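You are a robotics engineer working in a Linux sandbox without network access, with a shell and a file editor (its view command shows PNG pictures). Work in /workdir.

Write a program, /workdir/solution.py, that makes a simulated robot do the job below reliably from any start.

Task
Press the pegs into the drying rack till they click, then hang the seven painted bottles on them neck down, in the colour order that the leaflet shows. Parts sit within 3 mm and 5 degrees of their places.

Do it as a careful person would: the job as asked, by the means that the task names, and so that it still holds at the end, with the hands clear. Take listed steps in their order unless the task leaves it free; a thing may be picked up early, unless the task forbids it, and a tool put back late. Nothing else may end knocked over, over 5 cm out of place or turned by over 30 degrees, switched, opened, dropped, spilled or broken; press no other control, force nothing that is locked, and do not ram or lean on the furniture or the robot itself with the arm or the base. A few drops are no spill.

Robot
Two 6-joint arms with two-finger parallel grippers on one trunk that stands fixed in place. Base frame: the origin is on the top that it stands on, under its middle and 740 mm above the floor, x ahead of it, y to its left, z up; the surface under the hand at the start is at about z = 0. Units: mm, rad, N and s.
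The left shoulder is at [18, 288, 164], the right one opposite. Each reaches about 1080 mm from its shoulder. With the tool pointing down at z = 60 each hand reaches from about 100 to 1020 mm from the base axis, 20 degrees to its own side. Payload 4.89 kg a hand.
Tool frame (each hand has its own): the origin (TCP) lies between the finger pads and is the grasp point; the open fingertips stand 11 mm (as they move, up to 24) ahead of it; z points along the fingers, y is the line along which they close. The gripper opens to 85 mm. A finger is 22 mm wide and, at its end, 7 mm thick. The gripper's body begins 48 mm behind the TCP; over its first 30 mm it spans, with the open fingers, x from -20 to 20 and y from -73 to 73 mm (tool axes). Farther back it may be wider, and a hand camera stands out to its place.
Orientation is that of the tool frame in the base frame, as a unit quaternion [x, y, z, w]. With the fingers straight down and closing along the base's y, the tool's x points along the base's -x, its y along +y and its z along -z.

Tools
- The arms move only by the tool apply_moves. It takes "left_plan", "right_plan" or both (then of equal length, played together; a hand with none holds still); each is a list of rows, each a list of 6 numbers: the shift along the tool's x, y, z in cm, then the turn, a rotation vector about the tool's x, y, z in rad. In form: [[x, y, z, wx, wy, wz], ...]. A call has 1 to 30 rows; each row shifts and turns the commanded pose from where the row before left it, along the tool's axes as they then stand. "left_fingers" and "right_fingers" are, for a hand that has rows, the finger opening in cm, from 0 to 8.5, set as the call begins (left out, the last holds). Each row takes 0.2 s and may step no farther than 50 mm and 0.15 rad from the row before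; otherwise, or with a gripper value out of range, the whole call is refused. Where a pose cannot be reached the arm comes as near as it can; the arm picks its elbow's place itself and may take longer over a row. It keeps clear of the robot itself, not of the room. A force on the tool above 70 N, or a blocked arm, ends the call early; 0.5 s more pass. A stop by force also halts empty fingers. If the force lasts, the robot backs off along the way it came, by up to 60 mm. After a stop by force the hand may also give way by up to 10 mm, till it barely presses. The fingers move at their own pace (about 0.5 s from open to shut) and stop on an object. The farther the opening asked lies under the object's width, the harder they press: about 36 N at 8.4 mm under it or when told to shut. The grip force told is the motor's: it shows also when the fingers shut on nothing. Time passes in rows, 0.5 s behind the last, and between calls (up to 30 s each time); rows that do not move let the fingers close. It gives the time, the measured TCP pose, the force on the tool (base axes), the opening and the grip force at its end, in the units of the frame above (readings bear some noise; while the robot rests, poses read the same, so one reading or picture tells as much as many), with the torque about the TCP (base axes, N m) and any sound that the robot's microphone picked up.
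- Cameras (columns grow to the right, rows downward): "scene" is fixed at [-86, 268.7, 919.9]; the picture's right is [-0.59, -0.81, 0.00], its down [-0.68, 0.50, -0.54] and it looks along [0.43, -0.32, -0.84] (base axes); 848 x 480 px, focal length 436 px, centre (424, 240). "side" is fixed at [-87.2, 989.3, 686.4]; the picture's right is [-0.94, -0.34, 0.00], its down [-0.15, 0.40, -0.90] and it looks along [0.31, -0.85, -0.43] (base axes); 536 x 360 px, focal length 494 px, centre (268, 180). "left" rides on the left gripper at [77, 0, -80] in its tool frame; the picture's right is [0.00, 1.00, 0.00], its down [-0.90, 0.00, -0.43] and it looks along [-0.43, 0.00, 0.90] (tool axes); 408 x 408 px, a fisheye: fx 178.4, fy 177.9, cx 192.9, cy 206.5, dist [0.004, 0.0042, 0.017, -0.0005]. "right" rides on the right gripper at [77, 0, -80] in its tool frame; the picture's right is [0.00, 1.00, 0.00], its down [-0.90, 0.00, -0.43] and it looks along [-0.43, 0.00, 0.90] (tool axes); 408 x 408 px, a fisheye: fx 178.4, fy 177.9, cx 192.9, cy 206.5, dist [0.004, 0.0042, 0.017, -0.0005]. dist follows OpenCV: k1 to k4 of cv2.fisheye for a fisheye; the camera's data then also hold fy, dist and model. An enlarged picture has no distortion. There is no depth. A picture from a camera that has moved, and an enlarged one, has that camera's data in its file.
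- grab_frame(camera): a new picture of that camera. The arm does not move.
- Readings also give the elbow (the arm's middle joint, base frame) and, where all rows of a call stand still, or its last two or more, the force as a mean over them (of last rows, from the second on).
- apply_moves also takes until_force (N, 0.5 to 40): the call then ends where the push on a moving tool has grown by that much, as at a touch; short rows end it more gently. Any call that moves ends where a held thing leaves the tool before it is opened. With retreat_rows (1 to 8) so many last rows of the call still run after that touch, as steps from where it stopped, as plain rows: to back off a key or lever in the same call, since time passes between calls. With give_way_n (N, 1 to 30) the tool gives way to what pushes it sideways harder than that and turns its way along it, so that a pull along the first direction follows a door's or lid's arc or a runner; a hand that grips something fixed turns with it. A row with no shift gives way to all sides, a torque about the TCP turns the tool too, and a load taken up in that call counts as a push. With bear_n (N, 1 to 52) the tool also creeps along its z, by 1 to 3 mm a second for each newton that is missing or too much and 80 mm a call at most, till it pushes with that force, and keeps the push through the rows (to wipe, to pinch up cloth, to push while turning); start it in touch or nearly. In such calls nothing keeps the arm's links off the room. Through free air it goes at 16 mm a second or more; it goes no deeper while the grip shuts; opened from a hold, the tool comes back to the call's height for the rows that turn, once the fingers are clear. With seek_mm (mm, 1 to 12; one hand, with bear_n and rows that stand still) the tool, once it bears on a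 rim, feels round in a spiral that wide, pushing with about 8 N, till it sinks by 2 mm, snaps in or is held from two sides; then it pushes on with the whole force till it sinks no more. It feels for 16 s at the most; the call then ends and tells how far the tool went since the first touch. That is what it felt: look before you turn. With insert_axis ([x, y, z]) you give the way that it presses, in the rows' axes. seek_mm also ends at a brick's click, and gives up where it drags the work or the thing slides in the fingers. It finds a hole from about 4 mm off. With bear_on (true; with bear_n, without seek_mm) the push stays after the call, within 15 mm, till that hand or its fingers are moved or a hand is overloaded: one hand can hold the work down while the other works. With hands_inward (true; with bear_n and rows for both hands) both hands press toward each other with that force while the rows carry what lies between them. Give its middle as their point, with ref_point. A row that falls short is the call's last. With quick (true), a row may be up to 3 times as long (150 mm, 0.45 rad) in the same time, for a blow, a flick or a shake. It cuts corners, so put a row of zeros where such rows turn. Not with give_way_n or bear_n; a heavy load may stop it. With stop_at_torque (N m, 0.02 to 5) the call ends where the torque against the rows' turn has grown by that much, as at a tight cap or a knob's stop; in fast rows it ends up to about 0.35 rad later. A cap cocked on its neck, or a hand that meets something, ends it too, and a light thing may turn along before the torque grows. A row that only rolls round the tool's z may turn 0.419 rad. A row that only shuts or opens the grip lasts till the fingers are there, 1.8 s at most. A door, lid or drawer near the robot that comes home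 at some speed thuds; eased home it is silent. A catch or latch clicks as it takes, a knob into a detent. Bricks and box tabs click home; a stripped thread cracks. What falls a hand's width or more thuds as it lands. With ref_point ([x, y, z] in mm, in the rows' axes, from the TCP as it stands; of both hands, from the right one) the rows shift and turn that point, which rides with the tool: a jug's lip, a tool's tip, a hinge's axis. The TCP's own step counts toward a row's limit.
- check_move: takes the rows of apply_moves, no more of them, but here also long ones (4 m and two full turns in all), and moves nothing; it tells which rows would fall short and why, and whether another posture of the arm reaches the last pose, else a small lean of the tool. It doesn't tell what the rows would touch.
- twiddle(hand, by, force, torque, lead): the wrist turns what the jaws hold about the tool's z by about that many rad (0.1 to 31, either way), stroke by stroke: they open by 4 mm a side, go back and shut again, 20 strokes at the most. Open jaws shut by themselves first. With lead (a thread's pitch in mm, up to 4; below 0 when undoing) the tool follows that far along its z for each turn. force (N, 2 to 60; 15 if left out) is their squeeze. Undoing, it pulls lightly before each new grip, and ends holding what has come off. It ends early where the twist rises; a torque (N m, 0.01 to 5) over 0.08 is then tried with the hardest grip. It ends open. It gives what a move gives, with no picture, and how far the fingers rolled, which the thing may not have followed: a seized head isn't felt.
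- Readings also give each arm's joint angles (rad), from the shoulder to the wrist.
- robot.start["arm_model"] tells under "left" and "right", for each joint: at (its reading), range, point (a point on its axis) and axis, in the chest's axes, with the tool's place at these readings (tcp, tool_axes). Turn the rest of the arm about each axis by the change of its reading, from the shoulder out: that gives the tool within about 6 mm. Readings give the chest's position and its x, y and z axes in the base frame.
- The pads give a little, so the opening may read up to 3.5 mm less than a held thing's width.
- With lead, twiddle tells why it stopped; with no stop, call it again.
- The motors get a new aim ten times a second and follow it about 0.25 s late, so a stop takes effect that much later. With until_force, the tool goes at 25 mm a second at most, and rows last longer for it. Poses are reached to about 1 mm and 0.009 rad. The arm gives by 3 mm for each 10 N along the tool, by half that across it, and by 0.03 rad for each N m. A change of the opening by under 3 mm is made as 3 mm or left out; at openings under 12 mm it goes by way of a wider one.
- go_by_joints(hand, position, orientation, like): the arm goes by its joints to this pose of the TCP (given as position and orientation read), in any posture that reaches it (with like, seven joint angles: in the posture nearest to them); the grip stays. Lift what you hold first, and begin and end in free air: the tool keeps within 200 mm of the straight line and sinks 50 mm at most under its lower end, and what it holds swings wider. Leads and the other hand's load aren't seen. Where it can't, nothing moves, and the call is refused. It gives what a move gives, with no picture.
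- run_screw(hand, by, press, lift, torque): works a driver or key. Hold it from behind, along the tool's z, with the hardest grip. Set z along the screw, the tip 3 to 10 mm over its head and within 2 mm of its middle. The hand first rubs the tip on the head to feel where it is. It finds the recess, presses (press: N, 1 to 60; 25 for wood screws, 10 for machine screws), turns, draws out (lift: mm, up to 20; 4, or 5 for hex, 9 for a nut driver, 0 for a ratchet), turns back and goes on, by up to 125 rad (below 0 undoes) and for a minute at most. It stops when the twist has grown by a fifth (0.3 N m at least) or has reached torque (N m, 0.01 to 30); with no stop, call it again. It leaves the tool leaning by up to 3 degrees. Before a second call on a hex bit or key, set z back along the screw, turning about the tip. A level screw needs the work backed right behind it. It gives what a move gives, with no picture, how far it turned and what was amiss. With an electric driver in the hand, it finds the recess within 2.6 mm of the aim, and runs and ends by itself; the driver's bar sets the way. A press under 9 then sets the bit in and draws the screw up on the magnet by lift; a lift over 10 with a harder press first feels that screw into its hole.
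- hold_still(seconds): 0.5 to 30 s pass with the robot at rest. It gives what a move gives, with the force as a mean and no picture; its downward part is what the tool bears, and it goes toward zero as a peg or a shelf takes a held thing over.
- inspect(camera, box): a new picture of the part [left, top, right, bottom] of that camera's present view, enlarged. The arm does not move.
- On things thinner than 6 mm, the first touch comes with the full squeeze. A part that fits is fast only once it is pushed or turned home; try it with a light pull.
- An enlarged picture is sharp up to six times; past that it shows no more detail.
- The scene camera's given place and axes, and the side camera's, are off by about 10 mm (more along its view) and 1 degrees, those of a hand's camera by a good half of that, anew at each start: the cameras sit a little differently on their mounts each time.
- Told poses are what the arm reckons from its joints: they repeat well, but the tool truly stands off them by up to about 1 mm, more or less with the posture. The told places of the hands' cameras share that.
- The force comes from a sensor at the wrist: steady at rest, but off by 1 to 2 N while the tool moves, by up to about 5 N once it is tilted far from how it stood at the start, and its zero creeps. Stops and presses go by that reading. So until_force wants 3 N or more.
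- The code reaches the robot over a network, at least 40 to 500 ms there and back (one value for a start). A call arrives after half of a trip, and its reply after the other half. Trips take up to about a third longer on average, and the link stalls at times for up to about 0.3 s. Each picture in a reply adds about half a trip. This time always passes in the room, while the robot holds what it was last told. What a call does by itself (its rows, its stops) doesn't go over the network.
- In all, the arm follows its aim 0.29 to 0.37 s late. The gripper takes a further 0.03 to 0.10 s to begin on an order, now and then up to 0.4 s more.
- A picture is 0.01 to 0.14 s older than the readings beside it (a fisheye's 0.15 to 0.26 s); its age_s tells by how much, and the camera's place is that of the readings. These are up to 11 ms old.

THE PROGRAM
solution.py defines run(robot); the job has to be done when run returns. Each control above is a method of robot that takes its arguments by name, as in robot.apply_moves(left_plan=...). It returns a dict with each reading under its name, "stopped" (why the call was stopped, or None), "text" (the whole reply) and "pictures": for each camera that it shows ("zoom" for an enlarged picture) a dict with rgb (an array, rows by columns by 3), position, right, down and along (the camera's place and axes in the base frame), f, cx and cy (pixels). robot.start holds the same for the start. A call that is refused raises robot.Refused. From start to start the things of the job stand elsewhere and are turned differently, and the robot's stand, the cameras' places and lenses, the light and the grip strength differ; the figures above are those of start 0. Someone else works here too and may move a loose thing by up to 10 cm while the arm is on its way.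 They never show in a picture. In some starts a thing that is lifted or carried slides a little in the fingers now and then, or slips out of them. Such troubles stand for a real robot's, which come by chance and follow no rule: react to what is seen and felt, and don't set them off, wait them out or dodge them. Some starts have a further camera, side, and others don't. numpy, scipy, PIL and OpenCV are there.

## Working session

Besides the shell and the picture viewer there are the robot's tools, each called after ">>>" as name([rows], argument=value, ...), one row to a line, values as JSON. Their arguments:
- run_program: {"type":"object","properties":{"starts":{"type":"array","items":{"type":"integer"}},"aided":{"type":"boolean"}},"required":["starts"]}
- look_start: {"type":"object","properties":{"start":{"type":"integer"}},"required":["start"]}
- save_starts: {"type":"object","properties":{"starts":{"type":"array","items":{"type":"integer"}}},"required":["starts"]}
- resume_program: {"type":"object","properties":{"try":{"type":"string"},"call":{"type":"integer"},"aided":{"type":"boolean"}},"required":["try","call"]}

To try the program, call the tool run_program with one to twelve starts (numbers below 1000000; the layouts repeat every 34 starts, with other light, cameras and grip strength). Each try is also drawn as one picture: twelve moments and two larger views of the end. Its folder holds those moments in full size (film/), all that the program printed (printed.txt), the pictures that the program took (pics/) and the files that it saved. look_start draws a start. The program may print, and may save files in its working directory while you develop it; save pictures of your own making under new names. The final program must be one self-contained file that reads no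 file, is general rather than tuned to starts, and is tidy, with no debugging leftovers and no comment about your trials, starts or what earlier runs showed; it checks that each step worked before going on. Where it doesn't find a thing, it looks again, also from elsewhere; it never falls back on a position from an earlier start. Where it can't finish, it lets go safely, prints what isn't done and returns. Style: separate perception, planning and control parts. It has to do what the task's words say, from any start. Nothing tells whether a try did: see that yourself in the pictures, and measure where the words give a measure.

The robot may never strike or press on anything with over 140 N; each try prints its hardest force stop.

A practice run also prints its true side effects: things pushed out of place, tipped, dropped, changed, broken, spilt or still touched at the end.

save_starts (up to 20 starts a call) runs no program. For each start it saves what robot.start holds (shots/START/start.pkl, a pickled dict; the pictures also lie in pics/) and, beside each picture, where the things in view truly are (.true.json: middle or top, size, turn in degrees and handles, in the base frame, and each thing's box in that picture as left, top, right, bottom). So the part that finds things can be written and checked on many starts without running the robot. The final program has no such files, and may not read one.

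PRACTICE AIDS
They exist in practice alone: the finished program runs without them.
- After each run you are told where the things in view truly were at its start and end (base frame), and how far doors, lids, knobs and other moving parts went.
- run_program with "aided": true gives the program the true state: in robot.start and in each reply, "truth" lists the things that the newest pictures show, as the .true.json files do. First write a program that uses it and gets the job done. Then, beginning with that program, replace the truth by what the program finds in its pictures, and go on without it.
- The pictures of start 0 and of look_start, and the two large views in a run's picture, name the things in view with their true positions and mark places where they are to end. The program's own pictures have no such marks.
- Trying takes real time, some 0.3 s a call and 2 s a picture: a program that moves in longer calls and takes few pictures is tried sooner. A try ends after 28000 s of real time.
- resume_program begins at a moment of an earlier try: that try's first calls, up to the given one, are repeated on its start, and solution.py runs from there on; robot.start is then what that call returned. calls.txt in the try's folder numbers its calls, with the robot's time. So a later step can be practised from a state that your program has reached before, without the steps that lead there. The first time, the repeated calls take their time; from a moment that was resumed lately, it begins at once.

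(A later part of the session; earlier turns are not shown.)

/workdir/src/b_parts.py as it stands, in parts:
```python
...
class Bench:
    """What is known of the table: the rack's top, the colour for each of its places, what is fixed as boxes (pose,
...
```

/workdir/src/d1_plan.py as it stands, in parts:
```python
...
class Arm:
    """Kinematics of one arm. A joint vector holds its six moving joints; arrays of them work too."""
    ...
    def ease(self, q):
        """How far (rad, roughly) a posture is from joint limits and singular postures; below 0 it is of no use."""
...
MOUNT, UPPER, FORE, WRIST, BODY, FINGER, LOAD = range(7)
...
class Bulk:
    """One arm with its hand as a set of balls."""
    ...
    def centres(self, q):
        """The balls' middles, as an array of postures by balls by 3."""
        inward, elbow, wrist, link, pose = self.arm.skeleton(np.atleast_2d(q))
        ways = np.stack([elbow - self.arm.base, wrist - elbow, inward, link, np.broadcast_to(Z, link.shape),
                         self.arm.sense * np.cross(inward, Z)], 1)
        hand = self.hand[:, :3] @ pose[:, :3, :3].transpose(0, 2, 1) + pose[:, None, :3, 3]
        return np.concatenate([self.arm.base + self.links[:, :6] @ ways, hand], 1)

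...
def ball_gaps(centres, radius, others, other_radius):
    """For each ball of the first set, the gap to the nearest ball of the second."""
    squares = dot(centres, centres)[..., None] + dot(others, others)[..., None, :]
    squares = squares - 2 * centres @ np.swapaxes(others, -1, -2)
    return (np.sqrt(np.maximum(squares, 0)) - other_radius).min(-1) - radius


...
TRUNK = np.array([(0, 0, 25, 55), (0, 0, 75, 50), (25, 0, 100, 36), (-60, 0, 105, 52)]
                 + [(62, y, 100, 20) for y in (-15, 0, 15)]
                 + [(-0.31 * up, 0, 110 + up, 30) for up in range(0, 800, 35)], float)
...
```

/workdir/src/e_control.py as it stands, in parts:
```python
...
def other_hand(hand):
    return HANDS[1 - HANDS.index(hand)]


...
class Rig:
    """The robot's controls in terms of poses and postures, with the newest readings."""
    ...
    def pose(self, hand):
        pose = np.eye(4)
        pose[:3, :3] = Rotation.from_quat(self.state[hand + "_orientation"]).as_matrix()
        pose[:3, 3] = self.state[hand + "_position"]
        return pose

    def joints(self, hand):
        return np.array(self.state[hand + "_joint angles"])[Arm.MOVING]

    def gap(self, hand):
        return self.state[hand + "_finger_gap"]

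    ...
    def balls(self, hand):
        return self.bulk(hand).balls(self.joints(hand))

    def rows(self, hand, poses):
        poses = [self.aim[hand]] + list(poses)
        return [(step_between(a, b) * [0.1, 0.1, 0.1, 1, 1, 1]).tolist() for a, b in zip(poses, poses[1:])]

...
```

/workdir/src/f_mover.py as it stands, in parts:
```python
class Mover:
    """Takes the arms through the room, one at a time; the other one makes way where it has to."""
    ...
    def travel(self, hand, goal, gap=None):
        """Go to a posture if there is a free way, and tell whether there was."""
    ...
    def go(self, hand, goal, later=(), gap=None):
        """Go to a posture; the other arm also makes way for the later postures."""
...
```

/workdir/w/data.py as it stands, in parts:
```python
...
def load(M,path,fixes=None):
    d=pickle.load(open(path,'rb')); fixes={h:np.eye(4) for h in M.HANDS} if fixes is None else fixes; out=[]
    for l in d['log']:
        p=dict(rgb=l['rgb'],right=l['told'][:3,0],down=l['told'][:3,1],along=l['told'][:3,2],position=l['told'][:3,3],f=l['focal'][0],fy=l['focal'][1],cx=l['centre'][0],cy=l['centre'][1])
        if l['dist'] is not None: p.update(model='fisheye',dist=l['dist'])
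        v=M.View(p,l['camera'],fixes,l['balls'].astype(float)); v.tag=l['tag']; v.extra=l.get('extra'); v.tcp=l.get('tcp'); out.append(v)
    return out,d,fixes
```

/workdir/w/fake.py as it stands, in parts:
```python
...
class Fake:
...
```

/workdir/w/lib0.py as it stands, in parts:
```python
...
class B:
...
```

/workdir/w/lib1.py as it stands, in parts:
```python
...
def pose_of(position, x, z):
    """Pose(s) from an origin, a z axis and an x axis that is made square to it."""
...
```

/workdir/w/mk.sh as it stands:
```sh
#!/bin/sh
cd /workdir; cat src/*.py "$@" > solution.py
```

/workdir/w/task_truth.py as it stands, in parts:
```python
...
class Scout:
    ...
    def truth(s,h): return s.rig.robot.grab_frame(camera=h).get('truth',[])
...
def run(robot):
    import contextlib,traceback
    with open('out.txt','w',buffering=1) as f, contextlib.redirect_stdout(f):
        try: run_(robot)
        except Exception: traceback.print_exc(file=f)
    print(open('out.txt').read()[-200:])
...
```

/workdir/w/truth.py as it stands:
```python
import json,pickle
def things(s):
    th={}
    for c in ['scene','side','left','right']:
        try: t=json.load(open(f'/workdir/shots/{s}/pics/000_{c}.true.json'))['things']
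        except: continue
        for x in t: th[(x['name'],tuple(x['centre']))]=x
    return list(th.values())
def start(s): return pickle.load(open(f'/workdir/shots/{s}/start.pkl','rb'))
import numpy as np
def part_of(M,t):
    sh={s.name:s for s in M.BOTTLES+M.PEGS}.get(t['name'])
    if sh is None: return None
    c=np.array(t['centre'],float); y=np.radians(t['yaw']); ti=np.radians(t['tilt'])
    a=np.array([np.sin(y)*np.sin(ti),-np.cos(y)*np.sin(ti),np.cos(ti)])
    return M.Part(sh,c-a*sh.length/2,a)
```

View /workdir/runs/009_start6/film.png

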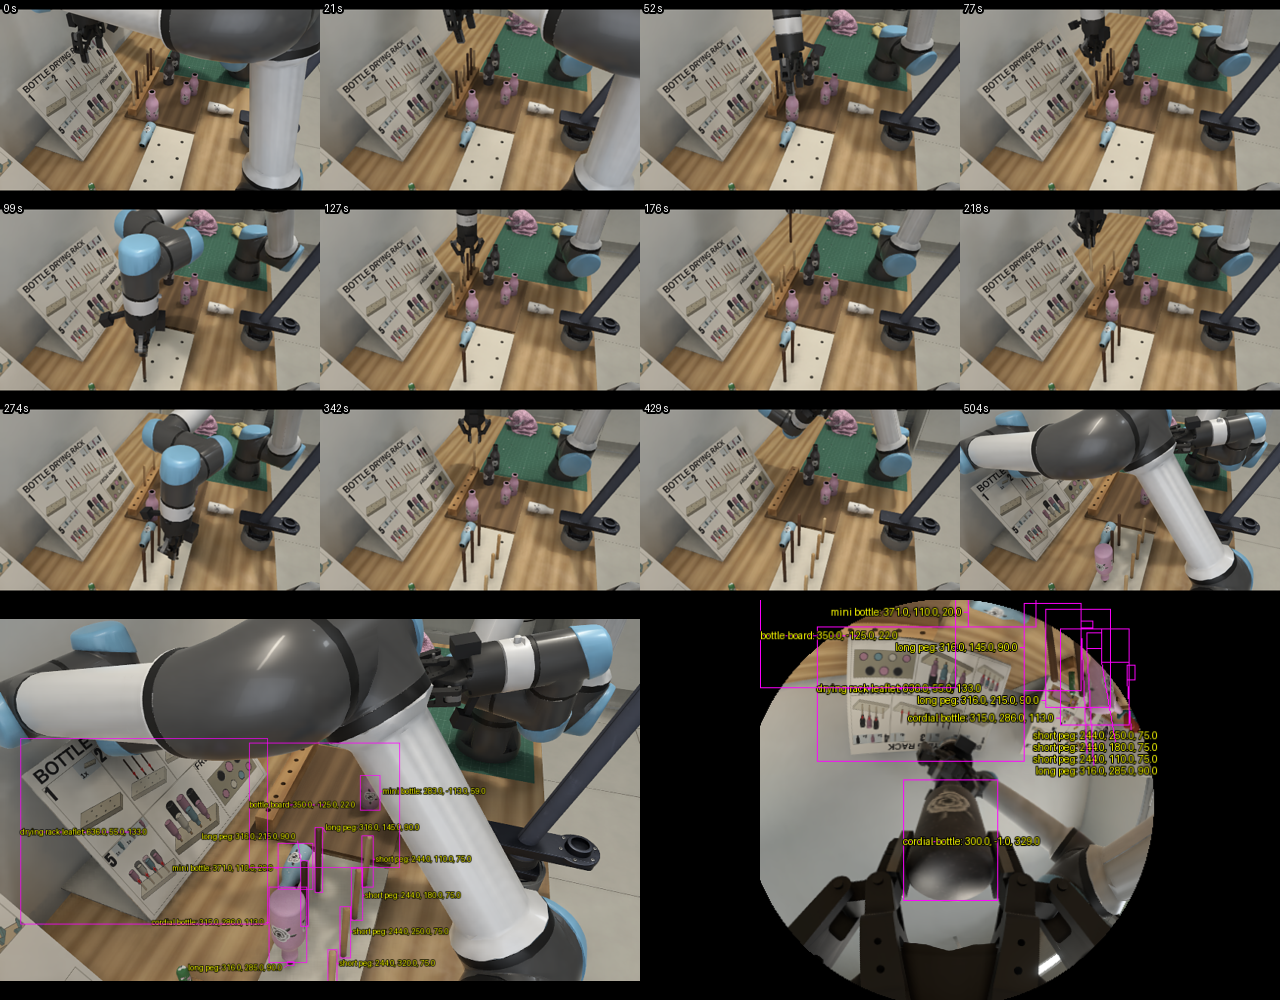

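View /workdir/runs/009_start8/film.png

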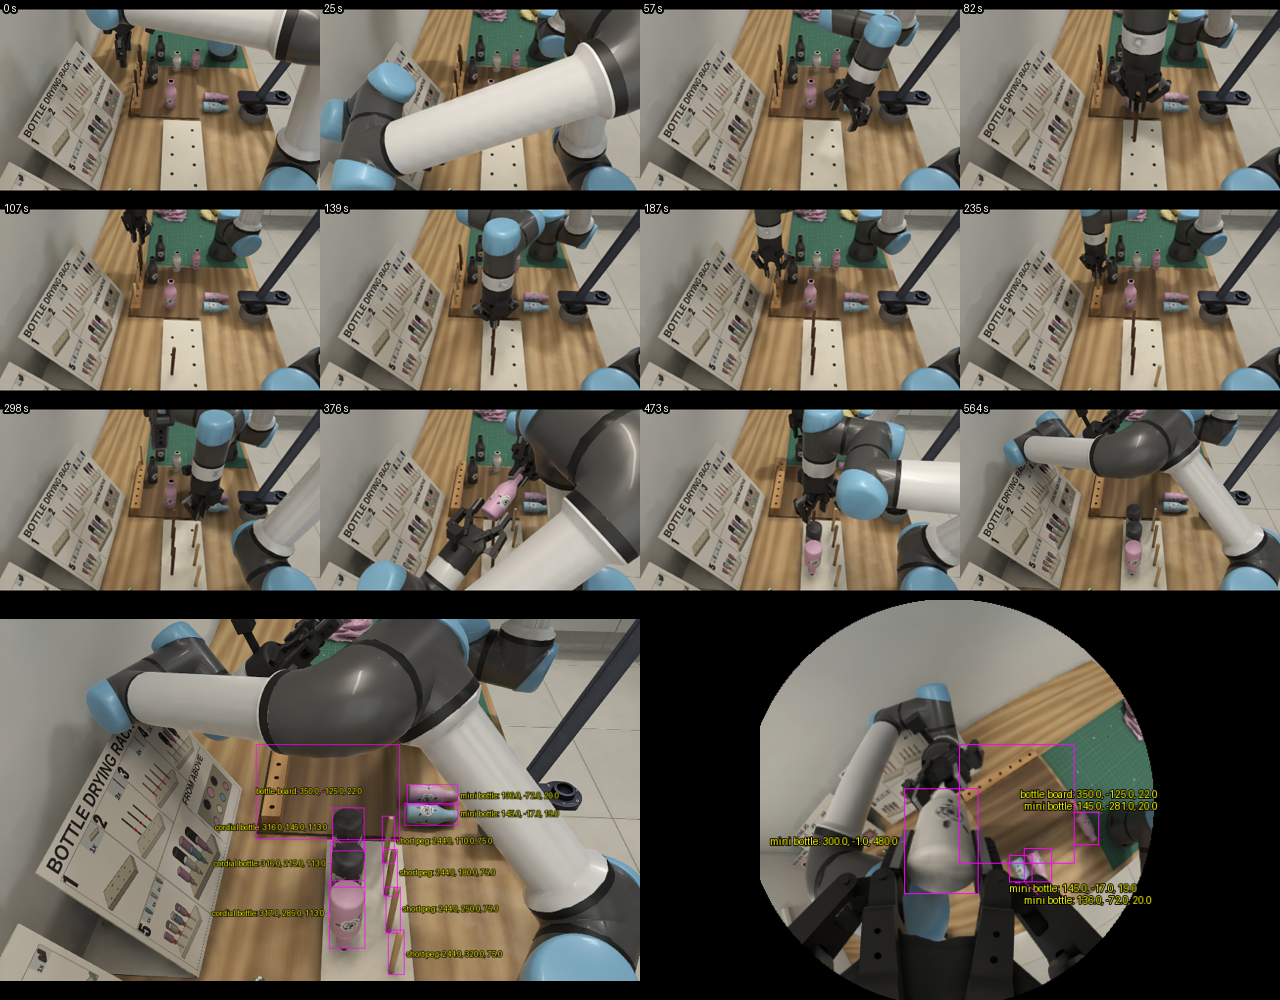

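View /workdir/runs/009_start14/film.png

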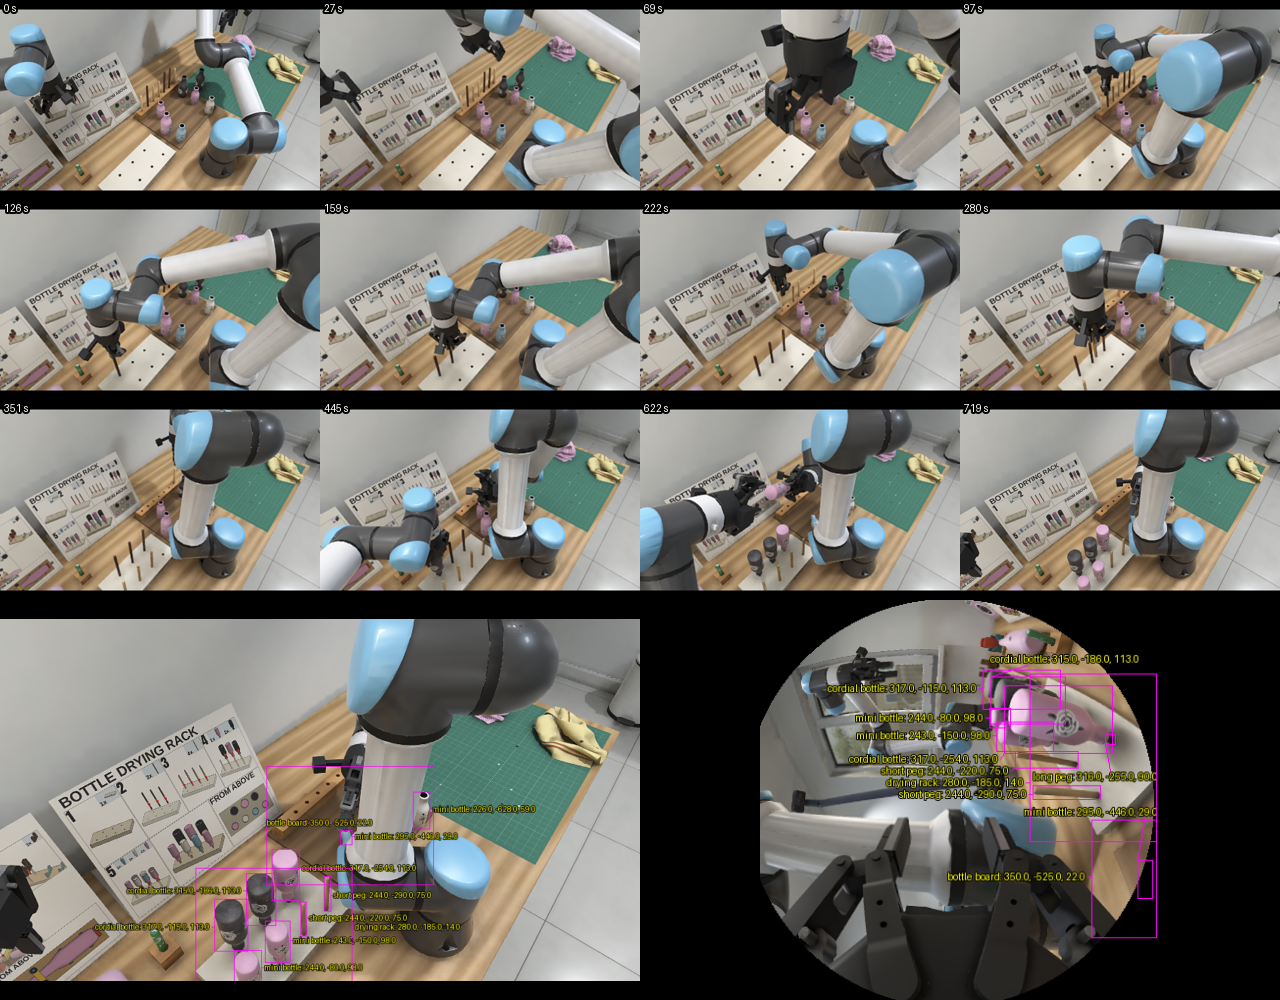

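```bash
cd /workdir; cat > w/t4.py <<'E'
import sys,io,contextlib,pickle; sys.path[:0]=['/workdir','/workdir/w']
import numpy as np, solution as M
from fake import Fake
np.set_printoptions(suppress=True,linewidth=200,precision=2)
n=int(sys.argv[1]); ways=[]
of=M.Rig.follow
def follow(self,hand,way,gap=None,pace=1.0):
    ways.append((self.state['time'],hand,np.array(way),self.joints(M.other_hand(hand)),self.gap(hand),self.load[hand] is not None)); return of(self,hand,way,gap,pace)
M.Rig.follow=follow
f=Fake(n,M)
with contextlib.redirect_stdout(io.StringIO()): M.run(f)
pickle.dump(ways,open(f'/tmp/x/ways{n}.pkl','wb'))
print(''.join(l for l in open('out.txt') if not l.startswith(' ')))
for t,h,w,o,g,l in ways:
    if float(sys.argv[2])<t<float(sys.argv[3]): print(round(t),h,l,'other',o,'\n',np.c_[w,f.arms[h].pose(w)[:,:3,3]])
E
cd /tmp/x; python3 /workdir/w/t4.py 0 225 260; python3 /workdir/w/t4.py 14 560 660; tail -4 /workdir/runs/009_start0/calls.txt; tail -4 /workdir/runs/009_start14/calls.txt
```

```text
surveyed 43.9
44 0 long peg [410. -41.  95.] right 143 [ 0.  0. -1.] 28 > right [ 0.  0. -1.]
79 1 long peg [ 410. -167.   95.] right 143 [ 0.  0. -1.] 28 > right [ 0.  0. -1.]
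115 2 long peg [ 410. -209.   95.] right 143 [ 0.  0. -1.] 28 > right [ 0.  0. -1.]
150 3 short peg [410.   1.  80.] right 113 [ 0.  0. -1.] 28 > right [ 0.  0. -1.]
185 4 short peg [410. -83.  80.] right 113 [ 0.  0. -1.] 28 > right [ 0.  0. -1.]
221 5 short peg [ 410. -125.   80.] right 113 [ 0.  0. -1.] 28 > right [ 0.  0. -1.]
257 6 short peg [ 410. -251.   80.] right 113 [ 0.  0. -1.] 28 > right [ 0.  0. -1.]
296 0 cordial bottle [351.   5.  74.] left 121 [ 0.  0. -1.] 53 > right [0. 0. 1.]
358 1 cordial bottle [ 354. -167.   74.] left 121 [ 0.  0. -1.] 53 > right [0. 0. 1.]
421 2 cordial bottle [ 484. -380.   24.] right 60 [-0.9  0.  -0.3] 78 > left [0. 0. 1.]
467 3 mini bottle [179.   8.  59.] left 91 [ 0.  0. -1.] 53 > right [0. 0. 1.]
520 4 mini bottle [ 225. -116.   59.] left 91 [ 0.  0. -1.] 53 > right [0. 0. 1.]
580 5 mini bottle [267. -40.  59.] left 91 [ 0.  0. -1.] 53 > right [0. 0. 1.]
639 6 mini bottle [ 228. -249.   59.] left 91 [ 0.  0. -1.] 53 > right [0. 0. 1.]
DONE 7 7 700.1999999999997

234 right True other [ 1.   -0.3   1.2   0.9   1.57 -2.  ] 
 [[   0.4    -0.13    1.76    1.63    1.57    1.71  410.   -125.    320.  ]
 [   1.13    0.26    1.35    1.6     1.57    1.65  194.    180.    320.  ]]
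257 right False other [ 1.   -0.3   1.2   0.9   1.57 -2.  ] 
 [[   1.13    0.31    1.6     1.91    1.57    1.65  194.    180.    197.  ]
 [   0.81    0.09    1.72    1.91    1.44    1.65  315.38   87.84  269.25]
 [   0.1    -0.25    2.16    1.91    1.57    1.67  410.   -251.    202.5 ]]
surveyed 62.2
62 0 long peg [ 460. -441.   95.] right 143 [ 0.  0. -1.] 28 > right [ 0.  0. -1.]
97 1 long peg [ 460. -567.   95.] right 143 [ 0.  0. -1.] 28 > right [ 0.  0. -1.]
133 2 long peg [ 460. -609.   95.] right 143 [ 0.  0. -1.] 28 > right [ 0.  0. -1.]
168 3 short peg [ 460. -399.   80.] right 113 [ 0.  0. -1.] 28 > right [ 0.  0. -1.]
203 4 short peg [ 460. -483.   80.] right 113 [ 0.  0. -1.] 28 > right [ 0.  0. -1.]
239 5 short peg [ 460. -525.   80.] right 113 [ 0.  0. -1.] 28 > right [ 0.  0. -1.]
274 6 short peg [ 460. -651.   80.] right 113 [ 0.  0. -1.] 28 > right [ 0.  0. -1.]
311 0 cordial bottle [ 391. -638.   74.] right 121 [ 0.  0. -1.] 53 > left [0. 0. 1.]
360 1 cordial bottle [ 360. -750.   65.] right 121 [ 0.  0. -1.] 53 > left [0. 0. 1.]
420 2 cordial bottle [ 314. -397.   74.] right 121 [ 0.  0. -1.] 53 > left [0. 0. 1.]
477 3 mini bottle [ 389. -453.   59.] right 91 [ 0.  0. -1.] 53 > left [0. 0. 1.]
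529 4 mini bottle [ 316. -636.   59.] right 91 [ 0.  0. -1.] 53 > left [0. 0. 1.]
578 5 mini bottle [ 226. -628.   59.] right 91 [-0.3  0.  -1. ] 53 > left [0. 0. 1.]
636 6 mini bottle [ 239. -407.   59.] right 91 [ 0.3  0.  -1. ] 53 > left [0. 0. 1.]
DONE 7 7 700.3999999999993

562 left True other [-0.83  0.21  2.16  0.21  1.11  1.28] 
 [[   0.85    0.04    1.87    2.9     1.13   -2.37  293.12 -206.93  419.5 ]
 [   1.03    0.22    1.46    1.68    1.57   -2.11  244.   -150.    294.  ]]
578 left False other [-0.83  0.21  2.16  0.21  1.11  1.28] 
 [[   1.03    0.27    1.64    1.91    1.57   -2.11  244.   -150.    203.  ]
 [   0.5    -0.3     1.65    1.35    1.57   -2.    308.87  131.25  413.94]]
581 right False other [ 0.5  -0.3   1.65  1.35  1.57 -2.  ] 
 [[  -0.83    0.21    2.16    0.21    1.11    1.28  322.6  -348.52  336.  ]
 [  -1.11   -0.42    2.31    1.77    1.81    2.04  248.52 -628.    184.04]]
595 right True other [ 0.5  -0.3   1.65  1.35  1.57 -2.  ] 
 [[  -1.18   -0.52    2.04    1.42    1.81    1.98  229.11 -628.    307.59]
 [  -1.19   -0.54    2.09    1.09    1.42    1.61  277.56 -504.59  278.64]
 [  -0.99   -0.17    2.43    0.07    0.99    0.53  287.47 -280.78  369.09]]
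603 left False other [-0.99 -0.17  2.43  0.07  0.99  0.53] 
 [[   0.5    -0.3     1.65    1.35    1.57   -2.    308.87  131.25  413.94]
 [   0.6     0.04    1.53    1.87    0.69   -2.24  331.9  -155.59  469.67]]
615 right False other [ 0.71  0.13  1.58  2.13  0.73 -2.08] 
 [[  -1.19   -0.02    2.43    0.27    1.15    0.65  280.82 -345.91  332.5 ]
 [  -0.2    -0.3     1.65    1.35    1.57    0.65  436.38 -359.63  413.74]]
621 left True other [-0.2  -0.3   1.65  1.35  1.57  0.65] 
 [[   0.71    0.13    1.58    2.13    0.73   -2.08  310.91 -211.12  423.83]
 [   1.09    0.39    1.24    1.63    1.57   -2.05  244.   -220.    294.  ]]
636 left False other [-0.2  -0.3   1.65  1.35  1.57  0.65] 
 [[   1.09    0.42    1.42    1.85    1.57   -2.05  244.   -220.    203.  ]
 [   1.     -0.3     1.65    1.35    1.57   -2.    139.96   47.23  413.94]]
639 right False other [ 1.   -0.3   1.65  1.35  1.57 -2.  ] 
 [[  -0.2    -0.3     1.65    1.35    1.57    0.65  436.38 -359.63  413.74]
 [  -0.48   -0.65    2.38    1.5     1.69   -0.47  261.52 -407.    184.04]]
651 right True other [ 1.   -0.3   1.65  1.35  1.57 -2.  ] 
 [[  -0.52   -0.71    2.08    1.14    1.7    -0.51  242.11 -407.    307.59]
 [  -0.68   -0.67    2.09    0.85    1.25    0.23  256.14 -308.99  307.45]
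 [  -0.9    -0.14    2.34   -0.05    0.66    2.57  364.61 -280.72  370.32]]
172 248.7 s apply_moves
173 248.8 s inspect
174 248.9 s grab_frame
175 252.0 s apply_moves
373 709.8 s apply_moves
374 712.0 s apply_moves
375 716.3 s apply_moves
376 718.4 s apply_moves
```

```bash
cd /workdir; cat > w/task_map.py <<'E'

import pickle
def pair_gaps(bulk,q,other):
    c=bulk.centres(q); r,g=bulk.radius,bulk.group
    def gap(sel,oc,orad): return ball_gaps(c[:,sel],r[sel],oc,orad).min(1)
    ol=other[:,4]<BODY; link=(g>MOUNT)&(g<BODY); hand=g>=BODY
    return np.stack([gap(link,TRUNK[:,:3],TRUNK[:,3]),gap(hand,TRUNK[:,:3],TRUNK[:,3]),gap(g>=WRIST,c[:,g<=UPPER],r[g<=UPPER]),gap(hand&(r<40),c[:,g==FORE],r[g==FORE]),
      gap(link,other[ol,:3],other[ol,3]),np.minimum(gap(link,other[~ol,:3],other[~ol,3]),gap(hand,other[ol,:3],other[ol,3])),gap(hand,other[~ol,:3],other[~ol,3])],1)
def run(robot):
    rig=Rig(robot); B=Bench(); mv=Mover(rig,B); rnd=np.random.default_rng(int(rig.joints('left')[0]*1e4)%1000); log=[]
    B.boxes={i:b for i,b in enumerate([(pose_of([450,0,0],X,Z),np.array([310,2000,180])),(pose_of([640,0,0],X,Z),np.array([150,2000,270])),(pose_of([1170,0,0],X,Z),np.array([500,2000,2000]))])}
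    try:
      for hand,oq,myq,classes in (('right',[-0.5,-0.3,1.2,0.9,1.57,0],[0.3,-0.3,1.65,1.35,1.57,0],(0,1,2,3)),('left',None,[0.3,-0.3,1.65,1.35,1.57,0],(0,1,2,3)),
                                ('right',[0.6,0.04,1.53,1.87,0.69,-2.24],[-0.5,-0.3,1.65,1.35,1.57,0],(4,5,6,6)),('left',[0.1,-0.2,1.9,1.3,0.9,1.0],[-0.5,-0.3,1.65,1.35,1.57,0],(4,5,6,6))):
        o=other_hand(hand); arm=rig.arms[hand]
        if oq is None: oq=[-0.5,-0.3,1.2,0.9,1.57,0]
        mv.go(hand,np.array([-0.5,-0.3,1.2,0.9,1.57,0])); mv.go(o,np.array(oq),gap=rnd.choice([24,50])); mv.travel(hand,np.array(myq),gap=rnd.choice([30,66]))
        bulk=rig.bulk(hand); other=rig.balls(o); q0=rig.joints(hand); count=np.zeros(7,int); want=np.bincount(classes,minlength=7)*25
        for it in range(20000):
            if (count>=want).all(): break
            goal=np.array([rnd.uniform(-1,1.6),rnd.uniform(-0.9,0.9),rnd.uniform(0.9,2.8),rnd.uniform(-0.8,3.8),rnd.uniform(0.4,2.7),rnd.uniform(-2.9,2.9)])
            g=pair_gaps(bulk,goal,other)[0]
            if g.min()>0 or count[g.argmin()]>=want[g.argmin()]: continue
            q=np.linspace(q0,goal,80); G=pair_gaps(bulk,q,other); m=G.min(1)
            if m.min()>-12: continue
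            e=np.argmax(m<-12); k=G[e].argmin()
            if count[k]>=want[k] or arm.ease(q[:e+1]).min()<0 or (bulk.centres(q[e])[0,bulk.group>MOUNT,2]<40).any(): continue
            far=np.flatnonzero(G[:e,k]>(60 if k!=3 else 35)); b=far[-1] if len(far) else 0
            qs=np.r_[np.linspace(q0,q[b],7)[1:],np.linspace(q[b],q[e],25)[1:]]
            try: r=robot.check_move(**{hand+'_plan':rig.rows(hand,arm.pose(qs))})
            except robot.Refused as x: print(x); continue
            count[k]+=1; log.append(dict(hand=hand,k=k,qs=qs,oq=rig.joints(o),gap=rig.gap(hand),ogap=rig.gap(o),text=r['text'],keys=list(r)))
        print(count)
    finally: pickle.dump(log,open('map.pkl','wb'))
E
w/mk.sh w/task_map.py
```

```text
(no output)
```

>>> run_program(starts=[12,1])

```text
start 12: the program ran to its end; ended at 83 s after 366 calls; force stops 0; side effects: none; picture: runs/010_start12/film.png
truly, at the start (base frame, mm): mini bottle middle [240.0, -93.0, 59.0], turned 88.0 degrees; mini bottle middle [221.0, -182.0, 59.0], turned 38.0 degrees; mini bottle middle [219.0, 88.0, 59.0], turned 22.0 degrees; mini bottle middle [236.0, -8.0, 59.0], turned -176.0 degrees; cordial bottle middle [339.0, -163.0, 74.0], turned 92.0 degrees; cordial bottle middle [386.0, 105.0, 74.0], turned -14.0 degrees; cordial bottle middle [451.0, -288.0, 24.0], turned 175.0 degrees; short peg middle [460.0, 101.0, 80.0], turned -90.0 degrees; short peg middle [460.0, 17.0, 80.0], turned -90.0 degrees; short peg middle [460.0, -25.0, 80.0], turned -90.0 degrees; short peg middle [460.0, -151.0, 80.0], turned -90.0 degrees; long peg middle [460.0, 59.0, 95.0], turned -90.0 degrees; long peg middle [460.0, -67.0, 95.0], turned -90.0 degrees; long peg middle [460.0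, -109.0, 95.0], turned -90.0 degrees; drying rack leaflet middle [626.0, 260.0, 133.0], turned -90.0 degrees; bottle board middle [350.0, -25.0, 22.0], turned -90.0 degrees
truly, at the end (base frame, mm): mini bottle middle [240.0, -93.0, 59.0], turned 88.0 degrees; mini bottle middle [221.0, -182.0, 59.0], turned 38.0 degrees; mini bottle middle [219.0, 88.0, 59.0], turned 22.0 degrees; mini bottle middle [236.0, -8.0, 59.0], turned -176.0 degrees; cordial bottle middle [339.0, -163.0, 74.0], turned 92.0 degrees; cordial bottle middle [386.0, 105.0, 74.0], turned -14.0 degrees; cordial bottle middle [451.0, -288.0, 24.0], turned 175.0 degrees; short peg middle [460.0, 101.0, 80.0], turned -90.0 degrees; short peg middle [460.0, 17.0, 80.0], turned -90.0 degrees; short peg middle [460.0, -25.0, 80.0], turned -90.0 degrees; short peg middle [460.0, -151.0, 80.0], turned -90.0 degrees; long peg middle [460.0, 59.0, 95.0], turned -90.0 degrees; long peg middle [460.0, -67.0, 95.0], turned -90.0 degrees; long peg middle [460.0, -109.0, 95.0], turned -90.0 degrees; bottle board middle [350.0, -25.0, 22.0], turned -90.0 degrees; fingertip dauber middle [432.0, 475.0, 50.0], turned -90.0 degrees
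[25 25 25 25  0  0  0]
[25 25 25 25  0  0  0]
[ 0  0  0  0  0 25 50]
[ 0  0  0  0  3 25 50]

start 1: the program ran to its end; ended at 195 s after 365 calls; force stops 0; side effects: none; picture: runs/010_start1/film.png
truly, at the start (base frame, mm): mini bottle middle [235.0, -170.0, 59.0], turned 1.0 degrees; mini bottle middle [310.0, -140.0, 59.0], turned 130.0 degrees; mini bottle middle [149.0, 96.0, 20.0], turned 91.0 degrees; mini bottle middle [234.0, -75.0, 59.0], turned 65.0 degrees; cordial bottle middle [527.0, -117.0, 65.0], turned 14.0 degrees; cordial bottle middle [299.0, 81.0, 74.0], turned 177.0 degrees; cordial bottle middle [475.0, -255.0, 65.0], turned -100.0 degrees; short peg middle [460.0, 101.0, 80.0], turned -90.0 degrees; short peg middle [460.0, 17.0, 80.0], turned -90.0 degrees; short peg middle [460.0, -25.0, 80.0], turned -90.0 degrees; short peg middle [460.0, -151.0, 80.0], turned -90.0 degrees; long peg middle [460.0, 59.0, 95.0], turned -90.0 degrees; long peg middle [460.0, -67.0, 95.0], turned -90.0 degrees; long peg middle [460.0, -109.0, 95.0], turned -90.0 degrees; drying rack leaflet middle [607.0, 157.0, 133.0], turned -90.0 degrees; fingertip dauber middle [431.0, 475.0, 50.0], turned -90.0 degrees
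truly, at the end (base frame, mm): mini bottle middle [235.0, -170.0, 59.0], turned 1.0 degrees; mini bottle middle [310.0, -140.0, 59.0], turned 130.0 degrees; mini bottle middle [149.0, 96.0, 20.0], turned 91.0 degrees; mini bottle middle [234.0, -75.0, 59.0], turned 65.0 degrees; cordial bottle middle [527.0, -117.0, 65.0], turned 14.0 degrees; cordial bottle middle [299.0, 81.0, 74.0], turned 177.0 degrees; cordial bottle middle [475.0, -255.0, 65.0], turned -100.0 degrees; short peg middle [460.0, 101.0, 80.0], turned -90.0 degrees; short peg middle [460.0, 17.0, 80.0], turned -90.0 degrees; short peg middle [460.0, -25.0, 80.0], turned -90.0 degrees; short peg middle [460.0, -151.0, 80.0], turned -90.0 degrees; long peg middle [460.0, 59.0, 95.0], turned -90.0 degrees; long peg middle [460.0, -67.0, 95.0], turned -90.0 degrees; long peg middle [460.0, -109.0, 95.0], turned -90.0 degrees; bottle board middle [350.0, -25.0, 22.0], turned -90.0 degrees; fingertip dauber middle [431.0, 475.0, 50.0], turned -90.0 degrees
[25 25 25 25  0  0  0]
[25 25 25 25  0  0  0]
[ 0  0  0  0  0 25 50]
[ 0  0  0  0  3 25 50]
```

```bash
cd /workdir; cat > w/t5.py <<'E'
import sys,pickle,re,collections; sys.path[:0]=['/workdir','/workdir/w']
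import numpy as np, solution as M, truth
np.set_printoptions(suppress=True,linewidth=200,precision=0)
s=truth.start(12); arms={h:M.Arm(s['arm_model'][h],np.array(s['chest position'])) for h in M.HANDS}
L=pickle.load(open('runs/010_start12/map.pkl','rb'))+pickle.load(open('runs/010_start1/map.pkl','rb'))
def load():
    for l in L:
        m=re.search(r'row (\d+)',l['text']); l['row']=int(m.group(1))-1 if m and 'short' in l['text'] else None
        l['why']=re.sub(r'[-\d.]+','#',l['text'])[:170]
        o=M.other_hand(l['hand']); l['other']=M.Bulk(arms[o],min(l['ogap'],85)).balls(l['oq']); l['bulk']=M.Bulk(arms[l['hand']],min(l['gap'],85)); l['G']=M.pair_gaps(l['bulk'],l['qs'],l['other'])
load()
if __name__=='__main__':
    for l in L[:3]: print(l['text'][:700],l['keys'])
    print(collections.Counter(l['why'] for l in L).most_common(8))
    for k in range(7):
        S=[l for l in L if l['k']==k]; v=np.array([l['G'][l['row'],k] for l in S if l['row'] is not None])
        print(k,len(S),'never',sum(l['row'] is None for l in S),np.sort(v))
E
python3 w/t5.py
```

```text
right hand would fall short: row 26, 27, 28, 29, 30 (row 26: the arm would meet the robot's body; short by 4.0 mm and 0.052 rad; no clear posture reaches the last pose from here; it does with the tool turned by [0.14, -0.157, -0.157] rad about the base axes) ['stopped', 'text', 'right hand would fall short', 'pictures']
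right hand would fall short: row 21, 22, 23, 24, 25, 26, 27, 28, 29, 30 (row 21: the arm would meet the robot's body; short by 5.0 mm and 0.017 rad; no clear posture reaches the last pose from here) ['stopped', 'text', 'right hand would fall short', 'pictures']
right hand would fall short: row 20, 21, 22, 23, 24, 25, 26, 27, 28, 29, 30 (row 20: the arm would meet the robot's body; short by 4.0 mm and 0.017 rad; no clear posture reaches the last pose from here; it does with the tool turned by [-0.419, 0.087, 0.297] rad about the base axes) ['stopped', 'text', 'right hand would fall short', 'pictures']
[('every row is in reach', 216), ('left hand would fall short: row #, #, # (row #: the arm would meet the other arm; short by # mm and # rad; no clear posture reaches the last pose from here; it does with ', 22), ('left hand would fall short: row #, #, #, # (row #: the arm would meet the other arm; short by # mm and # rad; no clear posture reaches the last pose from here; it does wi', 21), ("right hand would fall short: row #, #, #, # (row #: the arm would meet the robot's body; short by # mm and # rad; no clear posture reaches the last pose from here; it doe", 18), ("left hand would fall short: row #, #, #, #, #, # (row #: the arm would meet the robot's body; short by # mm and # rad; no clear posture reaches the last pose from here; i", 17), ('right hand would fall short: row #, # (row #: the arm would meet the other arm; short by # mm and # rad; no clear posture reaches the last pose from here; it does with th', 17), ('right hand would fall short: row #, #, # (row #: the arm would meet the other arm; short by # mm and # rad; no clear posture reaches the last pose from here; it does with', 17), ("left hand would fall short: row #, # (row #: the arm would meet the robot's body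; short by # mm and # rad; no clear posture reaches the last pose from here; it does with ", 16)]
0 100 never 29 [-18. -16. -14. -13. -13. -13. -13. -13. -12. -12. -12. -11. -11. -11. -10. -10. -10. -10.  -8.  -8.  -8.  -8.  -7.  -7.  -7.  -7.  -6.  -6.  -6.  -5.  -5.  -5.  -5.  -5.  -5.  -3.  -2.  -2.  -2.
  -2.  -1.   0.   1.   1.   1.   1.   2.   3.   3.   5.  14.  15.  37.  37.  45.  45.  46.  48.  53.  61.  61.  61.  62.  62.  62.  62.  63.  63.  65.  66. 137.]
1 100 never 21 [-21. -16. -16. -16. -15. -15. -14. -14. -14. -14. -14. -14. -14. -13. -13. -13. -12. -12. -11. -11. -11. -10. -10. -10.  -9.  -9.  -9.  -9.  -8.  -8.  -8.  -8.  -7.  -7.  -7.  -7.  -7.  -7.  -6.
  -5.  -5.  -5.  -5.  -5.  -3.  -3.  -3.  -2.  -2.  -2.  -1.  -1.  -1.  -0.   0.   1.   2.   2.   2.   3.   5.   5.   6.   6.   8.   8.   9.   9.  10.  11.  14.  15.  15.  20.  20.  22.  43.  67.
 134.]
2 100 never 2 [-9. -7. -6. -6. -6. -6. -5. -5. -5. -4. -4. -3. -2. -2. -1. -1. -0.  1.  2.  2.  3.  3.  4.  4.  4.  4.  5.  5.  6.  6.  6.  8. 10. 10. 10. 11. 11. 11. 12. 13. 14. 14. 14. 14. 14. 14. 15. 15. 15.
 15. 15. 15. 15. 15. 16. 16. 16. 16. 16. 16. 16. 16. 16. 16. 17. 17. 17. 17. 17. 18. 18. 18. 18. 18. 18. 18. 18. 19. 19. 19. 19. 19. 19. 19. 19. 19. 19. 19. 20. 20. 20. 20. 22. 22. 24. 26. 26. 28.]
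3 100 never 38 [-12. -11. -11. -11. -10. -10.  -9.  -9.  -9.  -9.  -9.  -9.  -9.  -9.  -8.  -8.  -8.  -8.  -8.  -8.  -8.  -7.  -7.  -7.  -6.  -6.  -6.  -6.  -6.  -6.  -6.  -6.  -5.  -5.  -5.  -5.  -5.  -5.  -5.
  -5.  -5.  -4.  -4.  -4.  -4.  -4.  -4.  -3.  -3.  -3.  -3.  -2.  -2.  -2.  -1.  -1.  -0.   5.   5.   6.   7.  26.]
4 6 never 0 [13. 20. 22. 25. 62. 96.]
5 100 never 1 [-17. -16. -15. -15. -15. -14. -14. -14. -14. -13. -13. -13. -13. -13. -13. -12. -12. -12. -12. -12. -11. -11. -11. -11. -11. -11. -11. -11. -10. -10. -10. -10. -10. -10. -10.  -9.  -9.  -9.  -9.
  -9.  -9.  -9.  -9.  -8.  -8.  -8.  -8.  -8.  -8.  -8.  -7.  -7.  -7.  -7.  -7.  -7.  -7.  -7.  -7.  -7.  -7.  -6.  -6.  -6.  -6.  -6.  -6.  -6.  -6.  -5.  -5.  -5.  -4.  -4.  -4.  -3.  -3.  -3.
  -3.  -2.  -1.   3.   3.   5.   8.   8.   9.  11.  11.  13.  14.  14.  18.  21.  23.  23.  25.  25.  34.]
6 200 never 125 [-24. -17. -16. -13. -13. -12. -12. -12. -12. -12. -12. -12. -12. -12. -12. -12. -11. -11. -11. -11. -10. -10. -10. -10. -10. -10.  -9.  -9.  -9.  -9.  -9.  -9.  -8.  -8.  -8.  -8.  -8.  -8.  -8.
  -8.  -8.  -7.  -7.  -7.  -7.  -7.  -7.  -7.  -7.  -7.  -7.  -7.  -7.  -7.  -7.  -6.  -6.  -6.  -5.  -5.  -4.  -4.  -4.  -3.  -3.  -3.  -2.  -1.  -1.  -0.   0.   1.   1.   5.  13.]
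```

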